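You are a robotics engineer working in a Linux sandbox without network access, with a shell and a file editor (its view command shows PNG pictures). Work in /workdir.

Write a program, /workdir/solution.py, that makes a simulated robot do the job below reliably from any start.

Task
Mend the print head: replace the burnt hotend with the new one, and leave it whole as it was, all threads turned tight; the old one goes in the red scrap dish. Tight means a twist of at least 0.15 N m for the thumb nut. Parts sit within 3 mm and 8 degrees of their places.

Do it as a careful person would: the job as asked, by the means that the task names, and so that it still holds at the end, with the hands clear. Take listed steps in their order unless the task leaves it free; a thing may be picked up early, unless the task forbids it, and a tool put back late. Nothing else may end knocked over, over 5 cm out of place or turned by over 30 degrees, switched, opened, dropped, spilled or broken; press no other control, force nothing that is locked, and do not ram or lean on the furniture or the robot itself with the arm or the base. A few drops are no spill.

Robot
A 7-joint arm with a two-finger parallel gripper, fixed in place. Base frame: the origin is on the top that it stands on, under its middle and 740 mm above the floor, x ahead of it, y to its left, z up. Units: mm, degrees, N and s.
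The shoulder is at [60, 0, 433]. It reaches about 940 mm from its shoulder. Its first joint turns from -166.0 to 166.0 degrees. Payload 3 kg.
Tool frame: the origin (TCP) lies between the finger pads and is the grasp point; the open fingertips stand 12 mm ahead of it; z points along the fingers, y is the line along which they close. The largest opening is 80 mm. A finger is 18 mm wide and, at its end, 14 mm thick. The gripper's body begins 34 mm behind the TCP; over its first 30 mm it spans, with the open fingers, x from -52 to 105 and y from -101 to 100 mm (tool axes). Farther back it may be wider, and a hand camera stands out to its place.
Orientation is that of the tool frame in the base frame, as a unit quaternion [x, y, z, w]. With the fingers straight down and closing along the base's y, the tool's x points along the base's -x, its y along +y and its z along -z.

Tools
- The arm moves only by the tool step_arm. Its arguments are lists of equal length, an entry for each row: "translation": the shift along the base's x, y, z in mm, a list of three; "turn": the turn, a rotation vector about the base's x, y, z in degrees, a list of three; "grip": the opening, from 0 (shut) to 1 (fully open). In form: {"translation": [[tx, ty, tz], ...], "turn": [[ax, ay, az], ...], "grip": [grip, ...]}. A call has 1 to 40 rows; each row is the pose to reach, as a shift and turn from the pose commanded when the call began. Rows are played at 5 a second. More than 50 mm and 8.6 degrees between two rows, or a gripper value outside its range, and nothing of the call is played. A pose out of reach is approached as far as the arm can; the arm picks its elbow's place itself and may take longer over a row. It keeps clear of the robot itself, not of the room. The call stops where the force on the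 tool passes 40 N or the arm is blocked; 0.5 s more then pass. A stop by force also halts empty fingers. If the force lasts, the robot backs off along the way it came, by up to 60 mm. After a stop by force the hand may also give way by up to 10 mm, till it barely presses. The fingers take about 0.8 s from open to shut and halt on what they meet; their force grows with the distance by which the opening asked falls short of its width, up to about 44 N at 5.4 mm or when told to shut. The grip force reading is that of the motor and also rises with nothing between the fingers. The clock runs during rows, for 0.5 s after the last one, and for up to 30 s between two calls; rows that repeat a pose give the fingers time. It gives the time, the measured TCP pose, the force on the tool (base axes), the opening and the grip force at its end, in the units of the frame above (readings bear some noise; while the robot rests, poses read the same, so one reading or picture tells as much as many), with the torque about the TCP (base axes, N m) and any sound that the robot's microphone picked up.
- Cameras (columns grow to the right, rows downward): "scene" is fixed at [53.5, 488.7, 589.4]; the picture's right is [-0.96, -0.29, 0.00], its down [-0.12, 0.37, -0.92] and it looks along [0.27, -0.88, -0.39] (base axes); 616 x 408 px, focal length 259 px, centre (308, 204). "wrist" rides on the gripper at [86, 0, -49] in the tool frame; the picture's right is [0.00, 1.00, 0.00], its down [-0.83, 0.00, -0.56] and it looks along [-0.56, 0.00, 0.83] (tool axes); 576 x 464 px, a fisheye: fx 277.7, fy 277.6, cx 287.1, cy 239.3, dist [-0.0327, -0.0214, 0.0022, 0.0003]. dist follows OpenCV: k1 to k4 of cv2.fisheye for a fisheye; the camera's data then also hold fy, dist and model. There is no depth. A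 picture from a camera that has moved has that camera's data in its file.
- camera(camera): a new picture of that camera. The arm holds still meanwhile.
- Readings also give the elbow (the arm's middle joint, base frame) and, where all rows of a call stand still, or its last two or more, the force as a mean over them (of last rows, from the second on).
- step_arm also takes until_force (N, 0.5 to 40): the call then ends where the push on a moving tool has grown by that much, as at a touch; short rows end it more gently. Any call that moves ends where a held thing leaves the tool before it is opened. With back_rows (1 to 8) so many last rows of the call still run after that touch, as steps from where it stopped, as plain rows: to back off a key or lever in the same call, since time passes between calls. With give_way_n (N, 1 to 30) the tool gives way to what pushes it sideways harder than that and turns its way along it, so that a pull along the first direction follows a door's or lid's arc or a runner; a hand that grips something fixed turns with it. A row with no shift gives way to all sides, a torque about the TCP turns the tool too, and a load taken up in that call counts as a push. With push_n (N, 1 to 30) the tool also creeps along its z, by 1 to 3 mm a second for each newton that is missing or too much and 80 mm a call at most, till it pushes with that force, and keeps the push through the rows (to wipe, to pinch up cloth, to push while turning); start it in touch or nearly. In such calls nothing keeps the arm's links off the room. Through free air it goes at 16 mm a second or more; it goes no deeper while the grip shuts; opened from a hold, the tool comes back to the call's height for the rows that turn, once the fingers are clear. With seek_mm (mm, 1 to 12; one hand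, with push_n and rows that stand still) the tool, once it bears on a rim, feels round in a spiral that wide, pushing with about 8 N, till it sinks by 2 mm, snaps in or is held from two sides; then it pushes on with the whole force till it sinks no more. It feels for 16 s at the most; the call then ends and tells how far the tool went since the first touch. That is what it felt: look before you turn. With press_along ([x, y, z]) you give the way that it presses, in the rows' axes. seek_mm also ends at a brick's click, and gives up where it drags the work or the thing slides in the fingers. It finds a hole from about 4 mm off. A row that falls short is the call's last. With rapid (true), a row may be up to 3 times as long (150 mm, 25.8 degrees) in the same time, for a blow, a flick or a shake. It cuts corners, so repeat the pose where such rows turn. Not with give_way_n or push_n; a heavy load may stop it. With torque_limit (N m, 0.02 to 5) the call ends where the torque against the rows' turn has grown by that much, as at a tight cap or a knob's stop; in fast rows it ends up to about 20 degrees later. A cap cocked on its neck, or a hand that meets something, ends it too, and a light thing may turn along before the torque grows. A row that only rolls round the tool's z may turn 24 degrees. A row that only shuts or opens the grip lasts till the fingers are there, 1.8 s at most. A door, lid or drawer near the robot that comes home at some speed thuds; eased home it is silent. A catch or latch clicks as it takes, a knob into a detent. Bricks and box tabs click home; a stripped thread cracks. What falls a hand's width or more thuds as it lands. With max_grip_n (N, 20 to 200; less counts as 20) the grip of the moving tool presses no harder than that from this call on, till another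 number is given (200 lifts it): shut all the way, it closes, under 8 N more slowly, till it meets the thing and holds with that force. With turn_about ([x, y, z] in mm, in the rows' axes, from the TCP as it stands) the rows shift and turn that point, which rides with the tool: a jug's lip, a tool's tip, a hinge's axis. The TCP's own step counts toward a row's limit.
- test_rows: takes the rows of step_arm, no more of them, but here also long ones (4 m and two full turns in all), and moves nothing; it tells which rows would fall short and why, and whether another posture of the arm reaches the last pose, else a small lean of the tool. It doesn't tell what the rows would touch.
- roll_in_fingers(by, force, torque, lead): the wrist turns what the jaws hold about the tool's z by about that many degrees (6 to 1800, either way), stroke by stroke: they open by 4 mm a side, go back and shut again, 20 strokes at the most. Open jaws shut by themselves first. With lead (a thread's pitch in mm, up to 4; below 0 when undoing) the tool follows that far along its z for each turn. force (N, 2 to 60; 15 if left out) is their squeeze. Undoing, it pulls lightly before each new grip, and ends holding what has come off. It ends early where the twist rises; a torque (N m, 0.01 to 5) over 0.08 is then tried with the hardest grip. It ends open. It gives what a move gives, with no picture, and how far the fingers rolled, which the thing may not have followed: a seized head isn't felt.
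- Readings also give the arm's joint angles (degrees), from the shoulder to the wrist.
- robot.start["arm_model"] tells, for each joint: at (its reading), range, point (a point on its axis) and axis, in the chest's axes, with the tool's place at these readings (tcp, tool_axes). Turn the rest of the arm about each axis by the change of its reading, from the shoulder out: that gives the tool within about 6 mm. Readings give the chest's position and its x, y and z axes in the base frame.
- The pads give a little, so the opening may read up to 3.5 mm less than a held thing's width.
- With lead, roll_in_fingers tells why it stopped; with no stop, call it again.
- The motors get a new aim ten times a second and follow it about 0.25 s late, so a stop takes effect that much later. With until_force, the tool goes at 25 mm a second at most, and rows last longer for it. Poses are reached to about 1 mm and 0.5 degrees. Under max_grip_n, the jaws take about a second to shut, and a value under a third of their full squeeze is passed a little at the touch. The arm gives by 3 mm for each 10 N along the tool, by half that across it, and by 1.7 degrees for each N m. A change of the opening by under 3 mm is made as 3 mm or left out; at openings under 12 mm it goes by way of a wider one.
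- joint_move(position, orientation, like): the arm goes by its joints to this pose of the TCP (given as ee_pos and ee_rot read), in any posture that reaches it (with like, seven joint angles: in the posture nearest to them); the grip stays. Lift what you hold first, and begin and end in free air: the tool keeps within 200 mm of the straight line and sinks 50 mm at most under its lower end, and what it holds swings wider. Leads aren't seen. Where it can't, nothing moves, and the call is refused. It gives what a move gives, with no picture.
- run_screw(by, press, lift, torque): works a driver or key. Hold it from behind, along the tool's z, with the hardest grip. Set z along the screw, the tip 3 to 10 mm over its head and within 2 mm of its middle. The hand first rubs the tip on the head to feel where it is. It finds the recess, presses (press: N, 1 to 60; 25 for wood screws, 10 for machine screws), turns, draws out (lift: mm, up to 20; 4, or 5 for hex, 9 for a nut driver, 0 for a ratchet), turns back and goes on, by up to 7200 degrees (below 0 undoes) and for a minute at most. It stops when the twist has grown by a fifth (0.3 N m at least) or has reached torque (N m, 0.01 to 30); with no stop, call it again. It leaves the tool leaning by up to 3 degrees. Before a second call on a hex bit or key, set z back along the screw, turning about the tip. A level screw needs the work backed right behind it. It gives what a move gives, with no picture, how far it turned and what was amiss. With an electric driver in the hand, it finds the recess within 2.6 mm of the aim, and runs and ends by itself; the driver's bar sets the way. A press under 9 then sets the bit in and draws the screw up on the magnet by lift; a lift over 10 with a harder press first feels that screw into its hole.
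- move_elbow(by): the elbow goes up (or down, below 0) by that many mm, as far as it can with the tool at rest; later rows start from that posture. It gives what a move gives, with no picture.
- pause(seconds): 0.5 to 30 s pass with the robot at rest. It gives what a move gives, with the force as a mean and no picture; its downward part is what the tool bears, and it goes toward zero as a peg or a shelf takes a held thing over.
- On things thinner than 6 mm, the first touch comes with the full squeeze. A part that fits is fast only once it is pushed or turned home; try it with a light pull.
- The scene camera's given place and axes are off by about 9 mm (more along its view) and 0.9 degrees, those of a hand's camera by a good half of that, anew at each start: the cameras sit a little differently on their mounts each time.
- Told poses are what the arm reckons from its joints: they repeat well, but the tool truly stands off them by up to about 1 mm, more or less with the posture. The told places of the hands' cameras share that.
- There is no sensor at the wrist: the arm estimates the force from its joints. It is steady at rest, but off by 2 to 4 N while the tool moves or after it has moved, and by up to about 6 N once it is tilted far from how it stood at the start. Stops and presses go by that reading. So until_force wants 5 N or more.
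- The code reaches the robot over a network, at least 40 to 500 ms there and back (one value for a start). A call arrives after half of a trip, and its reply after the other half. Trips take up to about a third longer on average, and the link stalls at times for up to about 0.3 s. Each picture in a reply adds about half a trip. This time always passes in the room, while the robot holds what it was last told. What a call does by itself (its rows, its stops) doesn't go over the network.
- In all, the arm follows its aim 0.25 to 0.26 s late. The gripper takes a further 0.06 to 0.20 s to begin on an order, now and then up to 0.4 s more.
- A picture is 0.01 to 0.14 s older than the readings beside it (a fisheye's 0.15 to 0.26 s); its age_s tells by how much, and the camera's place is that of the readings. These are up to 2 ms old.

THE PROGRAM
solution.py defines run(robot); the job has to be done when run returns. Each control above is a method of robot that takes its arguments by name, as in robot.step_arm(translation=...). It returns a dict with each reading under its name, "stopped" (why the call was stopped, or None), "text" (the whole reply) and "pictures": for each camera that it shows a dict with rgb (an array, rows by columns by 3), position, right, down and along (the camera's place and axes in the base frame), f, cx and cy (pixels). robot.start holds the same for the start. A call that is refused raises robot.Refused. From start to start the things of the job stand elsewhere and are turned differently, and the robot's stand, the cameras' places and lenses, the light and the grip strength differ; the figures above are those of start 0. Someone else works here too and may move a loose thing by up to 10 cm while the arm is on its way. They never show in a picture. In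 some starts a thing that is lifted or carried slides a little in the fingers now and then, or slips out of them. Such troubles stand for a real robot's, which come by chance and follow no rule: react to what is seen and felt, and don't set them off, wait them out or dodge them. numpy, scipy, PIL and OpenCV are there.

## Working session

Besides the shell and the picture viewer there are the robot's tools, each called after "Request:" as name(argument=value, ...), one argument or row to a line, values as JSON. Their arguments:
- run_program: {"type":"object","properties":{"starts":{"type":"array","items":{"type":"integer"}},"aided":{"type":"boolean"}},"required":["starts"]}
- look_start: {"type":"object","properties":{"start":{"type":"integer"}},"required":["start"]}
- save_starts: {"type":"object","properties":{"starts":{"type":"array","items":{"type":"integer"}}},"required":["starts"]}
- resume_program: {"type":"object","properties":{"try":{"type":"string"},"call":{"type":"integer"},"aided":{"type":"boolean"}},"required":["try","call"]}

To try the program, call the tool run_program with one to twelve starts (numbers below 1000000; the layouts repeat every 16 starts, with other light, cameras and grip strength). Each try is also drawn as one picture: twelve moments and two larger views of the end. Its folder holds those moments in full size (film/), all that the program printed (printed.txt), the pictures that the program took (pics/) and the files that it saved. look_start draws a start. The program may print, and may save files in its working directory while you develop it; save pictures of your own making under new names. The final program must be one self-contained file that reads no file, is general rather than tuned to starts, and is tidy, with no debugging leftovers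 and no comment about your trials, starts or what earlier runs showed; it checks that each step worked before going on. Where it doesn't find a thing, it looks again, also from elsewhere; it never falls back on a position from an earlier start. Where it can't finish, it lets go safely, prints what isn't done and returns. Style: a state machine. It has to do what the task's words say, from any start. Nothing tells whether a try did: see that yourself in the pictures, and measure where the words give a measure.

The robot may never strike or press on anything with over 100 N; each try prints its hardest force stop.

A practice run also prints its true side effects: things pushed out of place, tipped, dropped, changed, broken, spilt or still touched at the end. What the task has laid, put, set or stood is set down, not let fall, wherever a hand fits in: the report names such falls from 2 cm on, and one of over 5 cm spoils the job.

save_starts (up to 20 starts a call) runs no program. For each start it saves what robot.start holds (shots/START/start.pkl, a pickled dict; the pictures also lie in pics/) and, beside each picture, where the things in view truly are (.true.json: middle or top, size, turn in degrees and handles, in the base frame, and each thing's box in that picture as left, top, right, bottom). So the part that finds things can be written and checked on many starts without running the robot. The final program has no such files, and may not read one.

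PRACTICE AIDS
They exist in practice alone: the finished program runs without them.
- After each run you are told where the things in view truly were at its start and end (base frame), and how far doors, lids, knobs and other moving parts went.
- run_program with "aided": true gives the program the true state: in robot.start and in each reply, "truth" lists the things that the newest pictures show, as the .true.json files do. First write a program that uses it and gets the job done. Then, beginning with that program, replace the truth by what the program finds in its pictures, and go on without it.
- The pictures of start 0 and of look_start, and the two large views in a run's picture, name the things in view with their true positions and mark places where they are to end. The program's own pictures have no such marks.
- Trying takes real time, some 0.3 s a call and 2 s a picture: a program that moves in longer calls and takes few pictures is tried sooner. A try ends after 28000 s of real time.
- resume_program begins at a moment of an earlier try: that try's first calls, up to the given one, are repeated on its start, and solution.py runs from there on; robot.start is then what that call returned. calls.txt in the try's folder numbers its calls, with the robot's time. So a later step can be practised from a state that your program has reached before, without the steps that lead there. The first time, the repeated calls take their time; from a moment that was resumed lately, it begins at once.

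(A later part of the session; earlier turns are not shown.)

```bash
cd /workdir/dev && sed -n 520,860p p4_job.py
```

```text
                return State.PICK_UP
        return State.SHOVE

    def plan_shove(self):
        """The first and the last pose of the tool in the best stroke, or None."""
        model, frame, bodies = *self.part.body, self.bodies(self.part)

        def room(shift):
            moved = shifted(frame, shift + (0, 0, 3))
            return min(self.ground.gap(carry(moved, model.corners)),
                       *[gap_of_bodies((model, moved), body, 70) for body in bodies], 70)

        def leeway(shift):
            middle = carry(frame, [model.middle]) + shift
            return min(self.ground.gap(middle), distance_to(middle, bodies))

        options, at_first, least = [], room(np.zeros(3)), min(leeway(0), 12) - 3
        for way in np.pad(ring(24), ((0, 0), (0, 1))) @ self.head[:3, :3].T:
            shifts = list(itertools.takewhile(lambda shift: leeway(shift) > least,
                                              [length * way for length in range(30, 151, 15)]))
            merits = [(room(shift) - at_first) / 5 - i / 4 for i, shift in enumerate(shifts)]
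            if merits:
                stroke = shifts[np.argmax(merits)] + 5 * way
                options += [(cost - max(merits) + self.effort(start), (start, shifted(start, stroke)))
                            for cost, start in pushes_on(model, frame, way)]
        return cheapest(options, lambda stroke: self.crowding(
            [stroke[0], stroke[0] @ pose(z=-25), stroke[0] @ pose(z=-self.HOVER)]
            + self.arm.path(*stroke, step=20)[::-1], 0, bodies), lambda stroke: self.within_reach(*stroke))

    def shove(self):
        """Push a part that is hemmed in out into the open, with the shut fingertips."""
        arm, part = self.arm, self.part
        stroke = self.plan_shove()
        if stroke is None:
            part.place = Place.UNKNOWN
            raise Trouble("the fingers have no room to get at it")
        start, end = stroke
        LOG.note("shove", LOG.rel(self.head, part.frame), LOG.rel(self.head, start), (end - start)[:3, 3] @ self.head[:3, :3])  # dev
        self.vain.append(start)
        self.go(start @ pose(z=-self.HOVER))
        self.reach_for(Grip(start, 0, 0))
        arm.touches(end, 10, step=5)
        part.frame, part.place = shifted(part.frame, (arm.tool - start)[:3, 3]), Place.UNKNOWN
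        raise Trouble("it was hemmed in, and has been pushed")

    def lift(self):
        """Draw the part back, slowly till it is free, and take it up."""
        arm = self.arm
        self.part.place = Place.HAND
        self.laid &= self.part is not self.old
        arm.move(arm.aim @ pose(z=-20), step=4)
        arm.move(self.aloft(arm.aim), step=25)
        return self.purpose

    # -------- states: putting a part down

    def plan_set_down(self, spots, level, bodies, cost_of):
        """The best pose of the tool for standing the part on one of some (cost, place) spots."""
        kind, opening = self.part.kind, min(self.arm.width + 12, Arm.SPAN)
        options = []
        for tilt, yaw in itertools.product(TILTS, range(0, 360, 15)):
            tool = hand_down(0, 0, 0, bearing(self.head[:3, 0]) + yaw) @ pose(turn=(0, tilt, 0))
            middle = carry(tool @ self.hold, kind.model.middle)
            bottom = min(lowest(kind.model, tool @ self.hold), lowest(finger_model(round(opening)), tool) - 2.1)
            tool = shifted(tool, (-middle[0], -middle[1], level - bottom))
            if lowest(PALM, tool) > level + 4:
                options += [(cost + self.effort(at) + cost_of(at @ self.hold), at)
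                            for cost, at in ((cost, shifted(tool, (*xy, 0))) for cost, xy in spots)]

        def crowding(tool):
            body = kind.model, raised(tool @ self.hold, 4)
            if min(gap_of_bodies(body, other) for other in bodies) < 3:
                return np.inf
            return self.crowding([tool, raised(tool, 30)], opening, bodies)

        tool = cheapest(options, crowding, self.within_reach)
        if tool is None:
            raise Trouble("there is no room to put it down")
        self.vain.append(tool)
        return tool

    def set_down(self, tool, leeway):
        """Lower the part till it stands, at most that much higher than planned, and let go."""
        arm = self.arm
        self.go(raised(tool, 20))
        if not arm.touches(raised(tool, -10), 6, step=2) or arm.tool[2, 3] > tool[2, 3] + leeway:
            raise Trouble("it has not come down where it should")
        LOG.down(self, tool)  # dev
        self.vain = []
        self.let_go()

    def let_go(self):
        arm = self.arm
        self.part.frame, self.part.place, self.hold = arm.tool @ self.hold, Place.UNKNOWN, None
        arm.open(arm.width + 12)
        arm.move(arm.aim @ pose(z=-30), step=10)

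    def abandon(self):
        """Lower the part onto whatever is below it, and let go there."""
        self.arm.touches(raised(self.arm.aim, -self.arm.aim[2, 3]), 6, step=4)
        self.let_go()

    def park(self):
        """Stand the part on bare table in front of the head, as upright as the hold allows."""
        arm, kind = self.arm, self.part.kind
        places = [carry(self.head, (x, y, 0)) for x in range(-300, 301, 50) for y in range(-280, -79, 40)
                  if np.hypot(x, y) > 155]
        places = [place for place in places if 380 < np.linalg.norm((place - arm.shoulder)[:2]) < 720]
        places.sort(key=lambda place: np.linalg.norm(place - self.head[:3, 3]))

        def cost_of(frame):
            upright = pose(*frame[:3, 3], bearing(frame[:3, 0]))
            return kind.awkwardness(frame) / 5 + min(arm.strain(upright @ kind.grip), 2) + 0.3 * (
                gap_between(upright, self.head)[1] / 90 if not kind.round else 0)

        for _ in range(8):
            bodies = self.bodies(self.part)
            free = [place[:2] for place in places
                    if self.ground.room(place) > 50 and distance_to([place + (0, 0, 10)], bodies) > 65]
            tool = self.plan_set_down([(i / 10, xy) for i, xy in enumerate(free[:6])], 0, bodies, cost_of)
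            place = carry(tool @ self.hold, kind.model.middle) * (1, 1, 0)
            view, hold = self.look_down_at(place, tool, 0), self.hold
            self.note_hold(view)
            self.review(view)
            if not is_bare(view, place, [(kind.model, view.tool @ self.hold)]):
                places = [other for other in places if np.linalg.norm(other - place) > 55]
            elif (max(kind.misfit(self.hold, hold)) < 6
                  and self.clearance(tool, arm.width + 12, self.bodies(self.part)) > 0):
                self.set_down(tool, 30)
                self.part.place = Place.TABLE
                return State.CHOOSE
        raise Trouble("there is no bare place for it")

    def discard(self):
        """Lay the burnt hotend in the dish, once that is seen from right above."""
        for _ in range(6):
            before = self.dish.frame
            spots = [(np.hypot(x, y) / 40, carry(before, (x, y, 0))[:2])
                     for x in (-36, -18, 0, 18, 36) for y in (-22, -11, 0, 11, 22)]
            tool = self.plan_set_down(spots, DISH_FLOOR, self.bodies(self.old),
                                      lambda frame: abs(frame[2, 1]) * 5)
            view, hold = self.look_down_at(before[:3, 3], tool, 115), self.hold
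            self.note_hold(view)
            if not self.sight(self.dish, [view]):
                self.search(self.dish)
            elif max(*gap_between(before, self.dish.frame), *gap_between(hold, self.hold)) < 6:
                self.set_down(tool, 14)
                self.laid = True
                return State.LOCATE
        raise Trouble("the dish looks different each time")

    # -------- states: building up

    def insert(self):
        """Bring the part to its seat. If it sits badly in the fingers, take it anew first."""
        arm, part, kind = self.arm, self.part, self.part.kind
        seat = self.head @ kind.seat if part.seat is None else part.seat
        usual = inverse(kind.grip)
        self.hold = kind.twin_nearest(self.hold, usual)
        if (kind.misfit(self.hold, usual)[1] < 12
                and self.note_hold(self.look_from(self.aloft(seat @ kind.grip)))):
            distance, angle = kind.misfit(self.hold, usual)
            if distance < 3.5 and angle < 6:
                return self.seat_part(seat @ inverse(self.hold))
        raise Trouble("it has to be taken anew")

    def seat_part(self, goal):
        part = self.part
        {self.new: self.seat_hotend, self.clamp: self.seat_clamp,
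         self.nut: self.start_nut, self.duct: self.seat_duct}[part](goal)
        LOG.seated(self, goal)  # dev
        if part is self.nut:
            return State.TIGHTEN
        self.let_go()
        return State.VERIFY

    def height_over(self, goal):
        return self.arm.tool[2, 3] - goal[2, 3]

    def lower_past(self, rim, depth, goals):
        """Try the goals in turn till the part sinks past a rim that high over its seat."""
        arm = self.arm
        for goal in goals:
            arm.settle(raised(goal, rim + 2.5))
            arm.touches(raised(arm.aim, -depth - 4), 7, step=1)
            LOG.tried(self, goal)  # dev
            if self.height_over(goal) < rim - depth / 2:
                return shifted(goal, (arm.tool - goal)[:3, 3] * (1, 1, 0))
        raise Trouble("it does not go in")

    def seat_hotend(self, goal):
        """Feel for the rib with the hotend's neck, centre the neck on it and lower it."""
        arm, along = self.arm, self.head[:3, 1]
        for step in (0, 1, -1, 2, -2, 3, -3, 4, -4):
            start = shifted(goal, 0.7 * step * along)
            arm.settle(raised(start, 8))
            arm.move(raised(arm.aim, -4.8), step=1, until_force=15)
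            LOG.tried(self, start)  # dev
            if self.height_over(goal) > 4.8:
                continue
            middle, walls = arm.aim, []
            for side in (1, -1, 1):
                arm.move(shifted(middle, 2.5 * side * along), step=0.7)
                walls.append((arm.tool - start)[:3, 3] @ along)
            LOG.walls(self, start, walls)  # dev
            arm.move(shifted(middle, np.mean(walls[1:]) * along), step=1)
            if walls[2] - walls[1] < 2.2:
                arm.touches(raised(arm.aim, -5), 12, step=1)
                if self.height_over(goal) < 1.5:
                    return
        raise Trouble("its neck does not find the rib")

    def seat_clamp(self, goal):
        """Thread the clamp on the stud, then swing it about that till the pin goes in."""
        goal = self.lower_past(15.3, 3, [shifted(goal, shift) for shift in spiral(1.1, 13)])
        stud = carry(self.head, NUT_KIND.seat[:3, 3])
        goal = self.lower_past(6.6, 3, [nudged(goal, np.array([0, 0, 0, 0, 0, turn]), stud)
                                        for turn in (0, -2, 2, -4, 4)])
        self.arm.touches(raised(goal, -4), 10, step=1)
        if self.height_over(goal) > 1.5:
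            raise Trouble("it does not go all the way down")

    def start_nut(self, goal):
        """Press the nut on the stud and turn it a little, till the thread holds a light pull."""
        arm = self.arm
        for shift in spiral(1.2, 7):
            arm.settle(raised(shifted(goal, shift), 10))
            arm.touches(raised(arm.aim, -9), 7, step=1)
            LOG.tried(self, goal)  # dev
            arm.move(raised(arm.tool, -1.5))
            arm.move(nudged(arm.aim, np.array([0, 0, -0.3, 0, 0, -120]), (arm.aim @ self.hold)[:3, 3]))
            if arm.resists_pull(3.5):
                arm.move(arm.tool)
                return
            arm.move(raised(arm.aim, 5))
        raise Trouble("its thread does not take")

    def seat_duct(self, goal):
        """Lower the duct between its guides and press it till it snaps home."""
        arm = self.arm
        goal = self.lower_past(3.8, 2.4, [shifted(goal, shift) for shift in spiral(0.9, 13)])
        rest = arm.tool
        for depth in (8, 11, 14):
            press = raised(rest, -depth)
            arm.play(arm.path(arm.aim, press, 1.5) + [press])
            LOG.note("press", self.height_over(rest), self.height_over(goal), arm.force)  # dev
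            if arm.resists_pull(2.5):
                arm.play(arm.path(arm.aim, press, 1.5) + [press])
                LOG.note("press", self.height_over(rest), self.height_over(goal), arm.force)  # dev
                arm.move(raised(arm.tool, -0.5), step=2)
                return
        raise Trouble("it does not snap home")

    def tighten(self):
        """Run the nut down till the twist rises twice in a row, then give it a last firm turn."""
        self.nut.frame, self.nut.place, self.hold = self.nut.seat, Place.UNKNOWN, None
        self.arm.open(self.arm.width + 12)
        tight = 0
        for _ in range(12):
            ended = self.roll_nut(1, self.NUT_HEIGHT + 0.5, 0.25)
            tight = tight + 1 if "rose to the torque" in ended else 0
            if tight == 2:
                self.roll_nut(0.25, self.NUT_HEIGHT + 0.5, 0.5)
                return State.VERIFY
        raise Trouble("it does not get tight")

    # -------- states: checking

    def head_views(self):
        self.go(lifted_to(self.arm.aim, self.CRUISE))
        self.arm.open()
        return [self.look_from(self.over_head(*place)) for place in ((0, 10, 118, 90), (15, 0, 118, 10))]

    def check_seat(self, part, views):
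        """Measure a part on the head, and note whether it sits right."""
        seat = self.head @ part.kind.seat
        sighting = fit_near(views, part.kind, seat, self.bodies(part), LOOSE)
        distance, angle = part.kind.misfit(sighting.frame, seat)
        LOG.checked(self, part, sighting)  # dev
        if not (sighting.sure and distance < 2.2 and angle < 5):
            part.place = Place.UNKNOWN
            raise Trouble(f"the {part.name} does not sit right")
        part.place, part.frame = Place.SEAT, part.kind.twin_nearest(sighting.frame, seat)

    def verify(self):
        self.check_seat(self.part, self.head_views())
        return State.CHOOSE

    def inspect(self):
        """See once more that all is in its place, and take the hand away."""
        if not self.scrap_is_in_dish():
            self.old.place = Place.UNKNOWN
            raise Trouble("the burnt hotend is not in the dish")
        views = self.head_views()
        for part in (self.clamp, self.nut, self.duct):
            self.check_seat(part, views)
        self.go(self.over_head(0, -90, 240, 90))
        print("Done: the head is whole with the new hotend, and the burnt one is in the dish.")
        return State.END

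    # -------- states: when something has gone wrong

    def recover(self):
        """Get clear. A part that is still held is put down; one that is not is looked for."""
        arm = self.arm
        if self.ground is None:
            return State.FIND_HEAD
        if arm.held_width and self.failed not in (State.LIFT, State.RECOVER):
            self.lift()
            return State.DISCARD if self.part is self.old else State.PARK
        if arm.held_width:
            self.abandon()
        elif self.hold is not None:
            part, height = self.part, min(arm.tool[2, 3], 40)
            self.let_go()
            part.frame = raised(part.frame, height - part.frame[2, 3])
            LOG.dropped(self)  # dev
        else:
            arm.move(arm.aim @ pose(z=-30), step=10)
        return State.CHOOSE

    def give_up(self):
        """Put down what is held, take the hand away, and say what is left undone."""
        arm = self.arm
        for step in (self.lift, self.park, self.abandon):
            with contextlib.suppress(Trouble, arm.robot.Refused):
                if arm.held_width:
                    step()
        with contextlib.suppress(Trouble, arm.robot.Refused):
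            if not arm.held_width:
                arm.open(arm.width + 12)
            arm.move(lifted_to(arm.aim, 240))
        for thing in (self.old, *self.stack):
            if thing.place is not (Place.DISH if thing is self.old else Place.SEAT):
                print(f"Not done: the {thing.name} is {thing.place.value}.")
        return State.END


def run(robot):
    Job(robot).run()
```

```bash
cd /workdir/dev && cat p1_shapes.py
```

```text
"""Replace the burnt hotend of a print head.

The job runs as a state machine (class Job). The parts are found by their colours in the
wrist camera's pictures and measured by fitting the edges of solid models to them.
Units are mm, degrees, N and N m. A pose is a 4 x 4 matrix.
"""
import collections
import contextlib
import enum
import functools
import itertools
from dataclasses import dataclass, replace

import cv2
import numpy as np
from scipy import ndimage
from scipy.spatial.transform import Rotation


# ---------------------------------------------------------------- poses

X_AXIS, Y_AXIS, Z_AXIS = np.eye(3)


def pose(x=0.0, y=0.0, z=0.0, yaw=0.0, turn=None):
    """A pose from a place and a yaw, or from a place and a rotation vector."""
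    matrix = np.eye(4)
    vector = (0, 0, yaw) if turn is None else turn
    matrix[:3, :3] = Rotation.from_rotvec(np.array(vector, float), degrees=True).as_matrix()
    matrix[:3, 3] = x, y, z
    return matrix


def inverse(frame):
    return np.linalg.inv(frame)


def carry(frame, points):
    """Points of a frame, in the axes that the frame is given in."""
    return np.asarray(points, float) @ frame[:3, :3].T + frame[:3, 3]


def shifted(frame, shift):
    return pose(*shift) @ frame


def raised(frame, height):
    return shifted(frame, (0, 0, height))


def lifted_to(frame, height):
    return raised(frame, max(0.0, height - frame[2, 3]))


def nudged(frame, step, pivot):
    """A pose shifted by step[:3] and turned by step[3:] about a pivot, in outer axes."""
    return pose(*(pivot + step[:3]), turn=step[3:]) @ pose(*-pivot) @ frame


def turn_between(start, end):
    """The rotation vector, in outer axes, that turns one pose into another."""
    return Rotation.from_matrix(end[:3, :3] @ start[:3, :3].T).as_rotvec(degrees=True)


def gap_between(first, second):
    """The distance and the angle between two poses."""
    return (np.linalg.norm(first[:3, 3] - second[:3, 3]),
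            np.linalg.norm(turn_between(first, second)))


def bearing(vector):
    return np.degrees(np.arctan2(vector[1], vector[0]))


def wrapped(angle):
    return (angle + 180) % 360 - 180


def angle_between(first, second):
    return np.degrees(np.arccos(np.clip(np.dot(first, second), -1, 1)))


def lean(frame):
    """The angle between a frame's z and the vertical."""
    return angle_between(frame[:3, 2], Z_AXIS)


def hand_down(x, y, z, yaw):
    """The tool with its fingers down and its camera looking toward the bearing yaw."""
    return pose(x, y, z, yaw) @ pose(turn=(0, 180, 0))


def tilt_onto(start, end):
    """The shortest rotation vector that turns one direction into another."""
    axis = np.cross(start, end)
    size = np.linalg.norm(axis)
    return axis / max(size, 1e-9) * np.degrees(np.arctan2(size, np.dot(start, end)))


def tilt_and_yaw(tool):
    """A tool's orientation as a level rotation vector applied to a hand_down with a yaw."""
    tilt = tilt_onto((0, 0, -1), tool[:3, 2])
    return tilt, bearing((pose(turn=-tilt) @ tool)[:3, 1]) - 90


# ---------------------------------------------------------------- solid models

COLOURS = ("none", "black", "white", "metal", "red", "orange", "yellow", "blue")
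HOTEND_AXIS = 11.0
FIN_PITCH = 3.71


class Solid:
    """The convex body between two polygons with equal numbers of corners."""

    def __init__(self, colour, lower, upper, round_side=False):
        lower, upper = np.array(lower, float), np.array(upper, float)
        self.code = COLOURS.index(colour)
        self.corners = np.vstack([lower, upper])
        count = len(lower)
        spread = [0, count // 3, 2 * count // 3]
        foot, top = self._plane(*lower[spread]), self._plane(*upper[spread])
        sides = [self._plane(lower[i - 1], lower[i], upper[i]) for i in range(count)]
        self.planes = np.array(sides + [foot, top])
        self.edges = []
        for i, side in enumerate(sides):
            self.edges += [(lower[i - 1], lower[i], side, foot, False),
                           (upper[i - 1], upper[i], side, top, False),
                           (lower[i - 1], upper[i - 1], side, sides[i - 1], round_side)]

    def _plane(self, a, b, c):
        (x, y, z), (u, v, w) = b - a, c - a
        normal = np.array([y * w - z * v, z * u - x * w, x * v - y * u])
        normal *= np.sign(normal @ (a - self.corners.mean(0))) / np.linalg.norm(normal)
        return np.append(normal, normal @ a)


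def rectangle(xs, ys, z):
    return [(xs[0], ys[0], z), (xs[1], ys[0], z), (xs[1], ys[1], z), (xs[0], ys[1], z)]


def block(colour, xs, ys, zs):
    return Solid(colour, *[rectangle(xs, ys, z) for z in zs])


def ring(count):
    angles = np.arange(count) * 2 * np.pi / count
    return np.column_stack([np.cos(angles), np.sin(angles)])


def post(colour, x, y, radius, zs, count=12):
    """An upright cylinder."""
    outline = ring(count) * radius + (x, y)
    return Solid(colour, *[[(a, b, z) for a, b in outline] for z in zs], round_side=True)


def disc(colour, radius, ys, count=20):
    """A cylinder on the hotend's axis."""
    outline = ring(count) * radius + (0, HOTEND_AXIS)
    return Solid(colour, *[[(x, y, z) for x, z in outline] for y in ys], round_side=True)


class Model:
    """Solids that move as one, with points sampled along their edges."""

    def __init__(self, solids, spacing=1.5):
        self.solids = solids
        self.corners = np.vstack([solid.corners for solid in solids])
        self.middle = (self.corners.min(0) + self.corners.max(0)) / 2
        self.radius = np.linalg.norm(self.corners - self.middle, axis=1).max()
        self.planes = np.vstack([solid.planes for solid in solids])
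        self.first_planes = np.cumsum([0] + [len(solid.planes) for solid in solids[:-1]])
        self.first_corners = np.cumsum([0] + [len(solid.corners) for solid in solids[:-1]])
        samples = []
        for solid in solids:
            for a, b, left, right, round_side in solid.edges:
                length = np.linalg.norm(b - a)
                count = round(length / spacing) if length < 0.5 else max(1, int(length / spacing))
                samples += [(a + (b - a) * (i + 0.5) / count, (b - a) / length,
                             left[:3], right[:3], round_side) for i in range(count)]
        self.points, self.tangents, self.left, self.right, self.round_side = map(
            np.array, zip(*samples))

    def hides(self, points, eye):
        """Which points cannot be seen from the eye (all in the model's axes)."""
        slope = (eye - points) @ self.planes[:, :3].T
        depth = self.planes[:, 3] - points @ self.planes[:, :3].T
        crossing = depth / np.where(np.abs(slope) < 1e-9, 1e-9, slope)
        enter = np.maximum.reduceat(np.where(slope < 0, crossing, 0), self.first_planes, 1)
        leave = np.minimum.reduceat(np.where(slope < 0, 1, crossing), self.first_planes, 1)
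        return (enter < leave).any(1)

    def distance(self, points):
        """A lower bound of each point's distance to the model, negative inside."""
        outside = points @ self.planes[:, :3].T - self.planes[:, 3]
        return np.maximum.reduceat(outside, self.first_planes, 1).min(1)

    def edges_seen(self, eye):
        """The indices of the edge points that show from the eye."""
        sight = eye - self.points
        left, right = (self.left * sight).sum(1) > 0, (self.right * sight).sum(1) > 0
        index = np.flatnonzero(np.where(self.round_side, left != right, left | right))
        lifted = self.points[index] + 0.06 * (self.left[index] + self.right[index])
        return index[~self.hides(lifted, eye)]


def gap_of_bodies(first, second, gap=20.0):
    """The gap between two bodies, each a (model, pose) pair, if it is less than the one given."""
    for (model, frame), (other, other_frame) in ((first, second), (second, first)):
        points = carry(inverse(frame) @ other_frame, other.points)
        near = points[((points > model.corners.min(0) - gap)
                       & (points < model.corners.max(0) + gap)).all(1)]
        if len(near):
            gap = min(gap, model.distance(near).min())
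        if gap <= 0:
            break
    return gap


def lowest(model, frame):
    """The height of a body's lowest point."""
    return carry(frame, model.corners)[:, 2].min()


def distance_to(points, bodies):
    """The least distance between some points and some bodies."""
    return min(model.distance(carry(inverse(frame), points)).min() for model, frame in bodies)


@functools.lru_cache
def finger_model(opening):
    """Both fingers, a little oversize, in the tool's axes."""
    solids = []
    for side in (-1, 1):
        def section(inner, outer, z):
            return rectangle((-10, 10), side * (opening / 2 + np.array([inner, outer])), z)
        solids += [Solid("black", section(0, 15, 12), section(0, 15, -9)),
                   Solid("white", section(6, 15, -5), section(10, 27, -22)),
                   Solid("white", section(0, 27, -22), section(0, 27, -40))]
    return Model(solids, spacing=3)


# The gripper's body, its cable box, the camera with its stalk, and the wrist.
PALM = Model(
    [Solid("white", rectangle((-23, 23), (-102, 102), -34), rectangle((-33, 33), (-102, 102), -130)),
     block("black", (-53, 0), (-18, 18), (-80, -34)),
     block("black", (66, 108), (-18, 18), (-85, -34)),
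     block("black", (20, 70), (-8, 8), (-100, -58)),
     post("white", 0, 0, 50, (-250, -95))], spacing=6)

# A part's frame lies in the middle of its foot. The carriage's frame lies on the table,
# with y along the hotend, from the nozzle toward the clamp.
CARRIAGE = Model(
    [block("black", (-45, 45), (-42, 68), (30.5, 33.6)),
     block("white", (-7, 7), (-27, 11), (33.6, 39)),
     block("white", (-12, 12), (20.4, 25.5), (33.6, 44.2)),
     post("metal", 20, 24, 2.5, (58, 73.7)),
     post("metal", -20, 24, 2.5, (58, 64.6))]
    + [block("white", np.multiply(side, xs), ys, zs) for side in (-1, 1) for xs, ys, zs in (
        ((12.1, 27.9), (16, 32), (33.6, 58)),
        ((6.5, 12.1), (20.4, 25.5), (44.2, 55)),
        ((13.1, 16.6), (-21, 11.2), (33.6, 38.6)),
        ((16.3, 22.1), (-24.5, -20.2), (33.6, 39.2)),
        ((16.3, 22.1), (10.4, 14.7), (33.6, 39.2)))])

UNDERSIDE = Model([block("none", (-45, 45), (-43, 68), (0, 30.4)),
                   block("none", (-53, 53), (1, 25), (0, 7))], spacing=4)

HEATER_Y = -21.9
HEATER = Model(     # the hotend's block, with the cartridge that runs across it
    [block("metal", (-9, 9), (-27.5, -16.3), (0, 18.5)),
     Solid("metal", *[[(x, y, z) for y, z in ring(12) * 2.7 + (HEATER_Y, 4.6)] for x in (-9.5, 9.5)],
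           round_side=True)], spacing=1.0)
BARREL = Model(     # the rest of it, which is round
    [disc("metal", 3.1, (-31.8, -27.5), 8), disc("metal", 2, (-16.3, -13), 8),
     disc("red", 5, (-13, 16), 10), disc("red", 8, (16, 20.1)), disc("red", 6.1, (20.1, 26.1)),
     disc("red", 8, (26.1, 30.1)), disc("black", 4, (30.1, 34.1), 12)]
    + [disc("red", 11, (-13.1 + FIN_PITCH * i, -11.5 + FIN_PITCH * i)) for i in range(8)])
HOTEND = Model(HEATER.solids + BARREL.solids)

CLAMP = Model(
    [block("blue", (-27.9, 27.9), (-7.95, 7.95), (0.1, 10.1)),
     block("blue", (-4.7, 4.7), (-7.9, 7.9), (10.1, 16.9))]
    + [post("blue", x, 0, 3.15, (0.09, 10.11)) for x in (-20, 20)], spacing=1.0)

NUT_ENDS = 2.6, 18.95       # of its octagonal body; a brass boss stands out below
NUT = Model(
    [post("yellow", 0, 0, 12.68, NUT_ENDS, 8), post("metal", 0, 0, 5.6, (0, NUT_ENDS[0])),
     post("yellow", 0, 0, 5.6, (18.95, 18.96)),
     post("black", 0, 0, 2.4, (-0.01, 0)), post("black", 0, 0, 2.4, (18.96, 18.97))], spacing=0.7)

DUCT = Model(
    [block("orange", (-20.4, -16.9), (-15.1, 15.1), (0, 30.2)),
     block("orange", (16.9, 20.4), (-15.1, 15.1), (0, 30.2)),
     block("orange", (-20.4, 20.4), (-15.1, 15.1), (30.2, 32.8)),
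     block("black", (-15, 15), (-15, 15), (32.8, 41.9)),
     post("white", 0, 0, 4.1, (41.9, 41.92))], spacing=1.2)

DISH_FLOOR = 4.0
DISH = Model(
    [block("red", (-63, 63), (-48, 48), (0, DISH_FLOOR))]
    + [block("red", np.multiply(side, xs), np.multiply(side, ys), (4, 28)) for side in (-1, 1)
       for xs, ys in (((61, 69), (-50, 50)), ((-65, 65), (46, 54)))], spacing=4)
DISH_INSIDE = Model([block("red", (-54, 54), (-39, 39), (DISH_FLOOR, 22))], spacing=40)


@dataclass(frozen=True, eq=False)
class Kind:
    """What is known beforehand about a kind of thing; all is given in its own frame."""

    model: Model
    colour: str
    rests: tuple = ((0, 0, 0),)     # the turns from upright in which it lies still
    symmetry: int = 2               # how often it looks the same in a turn about its z
    seat: np.ndarray = None         # its place on the carriage
    grip: np.ndarray = None         # the tool's usual place on it
    pinches: tuple = ()             # (point, direction, width) where jaws fit, the usual first
    lookalikes: tuple = ()          # changes of pose that a fit may mistake for none

    @property
    def width(self):
        return self.pinches[0][2]

    @property
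    def round(self):
        """Whether its turn about its own z is of no account."""
        return self.symmetry > 2

    def twin_nearest(self, frame, reference):
        """Of the poses that look like the frame, the one most like the reference."""
        twins = [frame @ pose(yaw=360 * i / self.symmetry) for i in range(self.symmetry)]
        return min(twins, key=lambda twin: gap_between(twin, reference)[1])

    def misfit(self, frame, reference):
        """The distance and the angle between two poses, as far as they matter."""
        distance, angle = gap_between(self.twin_nearest(frame, reference), reference)
        return distance, lean(inverse(reference) @ frame) if self.round else angle

    def lying(self, x, y, yaw, rest=(0, 0, 0)):
        """Its pose at rest on the table, with its middle over a given point."""
        frame = pose(yaw=yaw) @ pose(turn=rest)
        middle = carry(frame, self.model.middle)
        return shifted(frame, (x - middle[0], y - middle[1], -lowest(self.model, frame)))

    def ups(self):
        """The directions in it that point up when it lies still."""
        return np.array([carry(pose(yaw=360 * i / self.symmetry), pose(turn=rest)[2, :3])
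                         for i in range(self.symmetry) for rest in self.rests])

    def up_at_rest(self, frame):
        return self.ups[np.argmax(self.ups @ frame[2, :3])]

    def settled(self, frame):
        """The nearest pose at rest on the table."""
        tilt = tilt_onto(frame[:3, :3] @ self.up_at_rest(frame), Z_AXIS)
        rest = turn_between(np.eye(4), pose(turn=tilt) @ frame)
        return self.lying(*carry(frame, self.model.middle)[:2], 0, rest)

    def awkwardness(self, frame):
        """For setting it down in a pose: the lean that it will end with, and half its toppling."""
        up = self.up_at_rest(frame)
        return angle_between(up, Z_AXIS) + angle_between(up, frame[2, :3]) / 2


HOTEND_KIND = Kind(
    HOTEND, "red", ((0, 0, 0), (0, 90, 0), (0, 180, 0), (0, -90, 0)), 1,
    pose(0, 0, 39), hand_down(0, 3, 16, 90),
    (((0, 3, 11), X_AXIS, 22), ((0, -7, 11), X_AXIS, 22), ((0, 1, 11), Y_AXIS, 66),
     *[((0, 0, 11), (x, 0, z), 22) for x, z in ring(12)[1:6]]),
    tuple(pose(y=fins * FIN_PITCH) for fins in (-1, -0.45, 0.45, 1)))
BURNT_KIND = replace(HOTEND_KIND, rests=((0, 0, 0),))   # it may lie in the dish any side up
CLAMP_KIND = Kind(
    CLAMP, "blue", ((0, 0, 0), (90, 0, 0), (0, 165, 0), (0, 180, 0)), 2,
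    pose(0, 24, 58), hand_down(0, 0, 17, 0),
    (((0, 0, 9), Y_AXIS, 16), ((0, 0, 6), X_AXIS, 56), ((0, 0, 8.5), Z_AXIS, 17)),
    (pose(z=10.2, turn=(180, 0, 0)),))
NUT_KIND = Kind(
    NUT, "yellow", ((0, 0, 0), (88.7, -17.7, 17.7), (180, 0, 0)), 8,
    pose(20, 24, 68), hand_down(0, 0, 18.5, 90),
    (*[((0, 0, 11), (x, y, 0), 24) for x, y in ring(24)[:3]], ((0, 0, 10), Z_AXIS, 20)),
    (*[pose(yaw=yaw) for yaw in (-15, -5, 5, 15)], pose(z=NUT_ENDS[1], turn=(180, 0, 0))))
DUCT_KIND = Kind(
    DUCT, "orange", ((0, 0, 0), (90, 0, 0), (0, 90, 0), (180, 0, 0)), 2,
    pose(0, -5, 34), hand_down(0, 0, 26, 90),
    (((0, 0, 23), X_AXIS, 41), ((0, 0, 32), Y_AXIS, 30)))
DISH_KIND = Kind(DISH, "red")
```

```bash
cd /workdir/dev && cat tl.py; cat p3_arm.py
```

```text
import sys,glob,pickle,re,time
sys.path.insert(0,'/workdir/dev')
exec(''.join(open(f'/workdir/dev/{f}').read() for f in sorted(glob.glob('p[1234]_*.py',root_dir='/workdir/dev'))))
exec(open('/workdir/dev/log.py').read()); LOG.out=lambda *a:None
from vw import load,save,grid
np.set_printoptions(precision=2,suppress=True,linewidth=200)
def mk(p,mount=np.eye(4),w=None):
    t=np.eye(4); t[:3,:3]=Rotation.from_quat(p['ee_rot']).as_matrix(); t[:3,3]=p['ee_pos']
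    return View(p,t,w or p.get('width') or 80,mount)
def sdir(s): return f'/workdir/runs/{"009" if s<8 else "010"}_start{s}'
def true(p,n):
    for k in p['truth']:
        if k['name']==n: return k
def rel(f,t):
    d=inverse(f)@t; return np.round(np.r_[d[:3,3],turn_between(np.eye(4),d)],2)
def overlay(v,bodies,c=None,half=90,s=4,extra=()):
    c=v.project(carry(bodies[0][1],bodies[0][0].middle) if c is None else c)
    M=np.array([[s,0,(half-c[0])*s],[0,s,(half-c[1])*s]]); im=cv2.warpAffine(v.lens['rgb'],M,(2*half*s,2*half*s),flags=cv2.INTER_CUBIC)
    im=(255*(im/255.)**.7).astype(np.uint8)
    P=match_edges(v,list(bodies),list(extra),2)[0]
    for a,b in (v.project(P)-c+half)*s: cv2.circle(im,(int(round(a)),int(round(b))),1,(0,255,0),-1)
    return im
import os
KINDS={'burnt hotend':BURNT_KIND,'new hotend':HOTEND_KIND,'clamp':CLAMP_KIND,'thumb nut':NUT_KIND,'fan duct':DUCT_KIND,'scrap dish':DISH_KIND}
class Run:
    def __init__(s,name):
        s.d=glob.glob(f'/workdir/runs/{name}*')[0] if not os.path.isdir(f'/workdir/runs/{name}') else f'/workdir/runs/{name}'; s.ev=load(s.d+'/events.pkl')
        s.files=sorted(glob.glob(s.d+'/pics/*_wrist.png'),key=lambda f:int(os.path.basename(f).split('_')[0]))[-len(s.ev):]
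    def view(s,i):
        e=s.ev[i]; return View(dict(e['lens'],rgb=cv2.imread(s.files[i])[...,::-1].copy()),e['tool'],e['width'],e['mount'])
    def bodies(s,i,without=None):
        e=s.ev[i]; return [(CARRIAGE,e['head']),(UNDERSIDE,e['head'])]+[(KINDS[n].model,t[0]) for n,t in e['things'].items() if n!=without and t[0] is not None]
    def list(s):
        for i,e in enumerate(s.ev): print(i,e['call'],os.path.basename(s.files[i]),e['state'],e['part'],e['width'])
class Fake:
    start=load(glob.glob('/workdir/shots/*/start.pkl')[0])
    class Refused(Exception): pass
    def test_rows(**k): return {'text':''}
def job_at(r,i):
    LOG.call=lambda *a:None
    j=Job(Fake); e=r.ev[i]; j.head=e['head']; j.arm.tool=j.arm.aim=e['tool']; j.arm.width=e['width']; j.hold=e['hold']; j.arm.mount=e['mount']
    for t in (j.old,j.dish,*j.stack):
        t.frame,p,t.seat=e['things'][t.name]; t.place=Place[p]
        if t.name==e['part']: j.part=t
    j.ground=Ground(j.head[:3,3])
    for k,q in enumerate(r.ev[:i+1]):
        if q['state']=='measure_head':
            v=r.view(k); v.frame=v.told@e['mount']; j.ground.add(v,r.bodies(min(m for m,z in enumerate(r.ev) if z['state']=='take_off')))
    LOG.job=j
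    return j
def crop(v,P,half=50,s=4,g=.8):
    c=v.project(P); M=np.array([[s,0,(half-c[0])*s],[0,s,(half-c[1])*s]]); im=cv2.warpAffine(v.lens['rgb'],M,(2*half*s,2*half*s),flags=cv2.INTER_CUBIC)
    return (255*(im/255.)**g).astype(np.uint8)
def maskim(v):
    im=(v.lens['rgb']*0.25).astype(np.uint8)
    for k,c in dict(table=(110,90,60),black=(0,0,90),red=(255,0,0),orange=(255,150,0),yellow=(255,255,0),blue=(0,160,255)).items(): im[v.colours[k]]=c
    return im
def cropim(im,c,half=50,s=4):
    M=np.array([[s,0,(half-c[0])*s],[0,s,(half-c[1])*s]],float); return cv2.warpAffine(im,M,(int(2*half*s),int(2*half*s)),flags=cv2.INTER_NEAREST)


# ---------------------------------------------------------------- the arm

class Trouble(Exception):
    """A step has not worked."""


class Lost(Trouble):
    """A thing has been looked for everywhere in vain."""


class Arm:
    """The robot's controls in terms of tool poses."""

    SPAN = 80.0                 # the largest opening
    REACH = 707.0               # from the shoulder to the wrist, with a little to spare
    HAND, WRIST = 207.0, 88.0   # the wrist lies this far behind the TCP, and this far aside

    def __init__(self, robot):
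        self.robot = robot
        model = robot.start["arm_model"]
        self.shoulder = np.add(robot.start["chest position"], model["point"][1])
        self.roll_middle = np.mean(model["range"][-1])
        self.roll_play = np.ptp(model["range"][-1]) / 2
        self.mount = np.eye(4)
        self.held_width = None
        self._read(robot.start)
        self.aim = self.tool
        self.lens = carry(inverse(self.tool), robot.start["pictures"]["wrist"]["position"])
        self.grip = min(1.0, self.width / self.SPAN)

    def _read(self, reply):
        turn = Rotation.from_quat(reply["ee_rot"]).as_rotvec(degrees=True)
        self.tool = pose(*reply["ee_pos"], turn=turn)
        self.width = reply["width"]
        self.force = np.array(reply["ft_force"])
        self.joints = reply["joint angles"]
        self.stopped = reply["stopped"] or ""
        LOG.call(self, reply)  # dev
        if self.held_width and self.width < self.held_width - 12:
            self.held_width, self.aim = None, self.tool
            raise Trouble("it has slipped out of the fingers")

    def look(self):
        picture = self.robot.camera(camera="wrist")["pictures"]["wrist"]
        LOG.picture(self, picture)  # dev
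        return View(picture, self.tool, self.width, self.mount)

    # -------- what the arm can do

    def bearing_of(self, tool):
        return bearing(tool[:3, 3] - self.shoulder)

    def roll_for(self, tool):
        """How far the last joint has to stand from its middle in a pose."""
        return wrapped(self.bearing_of(tool) - tilt_and_yaw(tool)[1] - self.roll_middle)

    def strain(self, tool):
        """How awkward a pose is: 0 at best, about 1 at the last joint's end, inf out of reach."""
        back = tool[:3, 3] - self.HAND * tool[:3, 2] - self.shoulder
        along = back @ tool[:3, 2]
        aside = np.linalg.norm(back - along * tool[:3, 2]) - self.WRIST
        roll = abs(self.roll_for(tool))
        if np.hypot(along, aside) > self.REACH or aside < 130 or roll > self.roll_play - 12:
            return np.inf
        return (roll / self.roll_play) ** 2

    def with_roll(self, tool, roll):
        """The pose turned about the vertical, so that the last joint stands that far from its middle."""
        return nudged(tool, np.array([0, 0, 0, 0, 0, self.roll_for(tool) - roll]), tool[:3, 3])

    def path(self, start, goal, step=40.0, unwind=False):
        """Poses on a straight line; with unwind, they turn the way that the last joint allows."""
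        (tilt, yaw), (goal_tilt, goal_yaw) = tilt_and_yaw(start), tilt_and_yaw(goal)
        shift, turn = goal[:3, 3] - start[:3, 3], 0
        if unwind:
            turn = (wrapped(self.bearing_of(goal) - self.bearing_of(start))
                    + self.joints[-1] - self.roll_middle - self.roll_for(goal))
        turn += wrapped(goal_yaw - yaw - turn)
        count = int(max(np.linalg.norm(shift) / step,
                        (abs(turn) + 1.5 * np.linalg.norm(goal_tilt - tilt)) / 8)) + 1
        return [pose(*(start[:3, 3] + part * shift), turn=tilt + part * (goal_tilt - tilt))
                @ hand_down(0, 0, 0, yaw + part * turn) for part in np.arange(1, count + 1) / count]

    def _rows(self, poses):
        return {"translation": [(row - self.aim)[:3, 3].tolist() for row in poses],
                "turn": [turn_between(self.aim, row).tolist() for row in poses],
                "grip": [self.grip] * len(poses)}

    def reaches(self, poses):
        """Whether the arm can travel to the first of some poses, and on through the others."""
        rows = self._rows(self.path(self.aim, poses[0], unwind=True)[2::3] + poses)
        return "short by" not in self.robot.test_rows(**rows)["text"]

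    # -------- moving

    def play(self, poses, **options):
        """Go through the poses; tells whether the last was reached without a stop."""
        for first in range(0, len(poses), 20):
            batch = poses[first:first + 20]
            rows, self.aim = self._rows(batch), batch[-1]
            self._read(self.robot.step_arm(**rows, **options))
            if self.stopped:
                self.aim = self.tool
                return False
        return True

    def move(self, goal, step=40.0, **options):
        """Go straight to a pose and come to rest."""
        self._follow(self.path(self.aim, goal, step), **options)

    def route(self, start, goal):
        return self.path(start, goal, 20 if self.held_width else 40, unwind=True)

    def travel(self, route, **options):
        """Follow poses through free air, where the arm's place shows what it is aiming at."""
        self._follow(route, **options)
        step = np.concatenate([(self.tool - self.aim)[:3, 3], turn_between(self.aim, self.tool)])
        self.aim = nudged(self.aim, 0.3 * step, self.aim[:3, 3])

    def _follow(self, path, **options):
        if not self.play(path + path[-1:], **options):
            raise Trouble(f"the arm was held up ({self.stopped})")
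        self._check_arrival()

    def _check_arrival(self):
        if max(gap_between(self.tool, self.aim)) > 13:
            self.aim = self.tool
            raise Trouble("the arm has fallen short")

    def touches(self, goal, force, step):
        """Feel straight toward a pose; tells whether a push of that force ended the move."""
        arrived = self.play(self.path(self.aim, goal, step) + [goal], until_force=force)
        self._check_arrival()
        return not arrived

    def settle(self, goal):
        """Go to a nearby pose, and make up for what friction in the joints leaves over."""
        self.move(goal, step=5, until_force=12)
        for _ in range(3):
            shift, turn = (goal - self.tool)[:3, 3], turn_between(self.tool, goal)
            if (np.abs(shift) < (0.3, 0.3, 0.6)).all() and (np.abs(turn) < 0.4).all():
                break
            step = np.concatenate([0.6 * shift, 0.5 * turn])
            self.move(nudged(self.aim, step, self.aim[:3, 3]), until_force=12)

    def resists_pull(self, height):
        """Aim that much higher than the tool stands; tells whether the held thing stays put."""
        before = self.tool[2, 3]
        self.move(raised(self.aim, before + height - self.aim[2, 3]), step=1.5)
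        LOG.note("pull", self.tool[2, 3] - before, self.force)  # dev
        return self.tool[2, 3] - before < 0.35 * height

    # -------- the fingers

    def open(self, width=SPAN):
        self.held_width = None
        self.grip = min(1.0, width / self.SPAN)
        self.play([self.aim] * 2)

    def shut(self, width):
        """Grip a thing of about that width."""
        self.grip = 0.0
        self.play([self.aim] * 5, max_grip_n=200)
        if not width - 4 < self.width < width + 2.5:
            raise Trouble(f"the fingers have shut to {self.width} mm instead of {width} mm")
        self.held_width = self.width

    def roll(self, by, lead, torque):
        """Turn a nut stroke by stroke; gives the reason why the turning ended."""
        self.held_width = None
        reply = self.robot.roll_in_fingers(by=by, force=50, lead=lead, torque=torque)
        self._read(reply)
        self.aim, self.grip = self.tool, min(1.0, self.width / self.SPAN)
        return self.stopped
```

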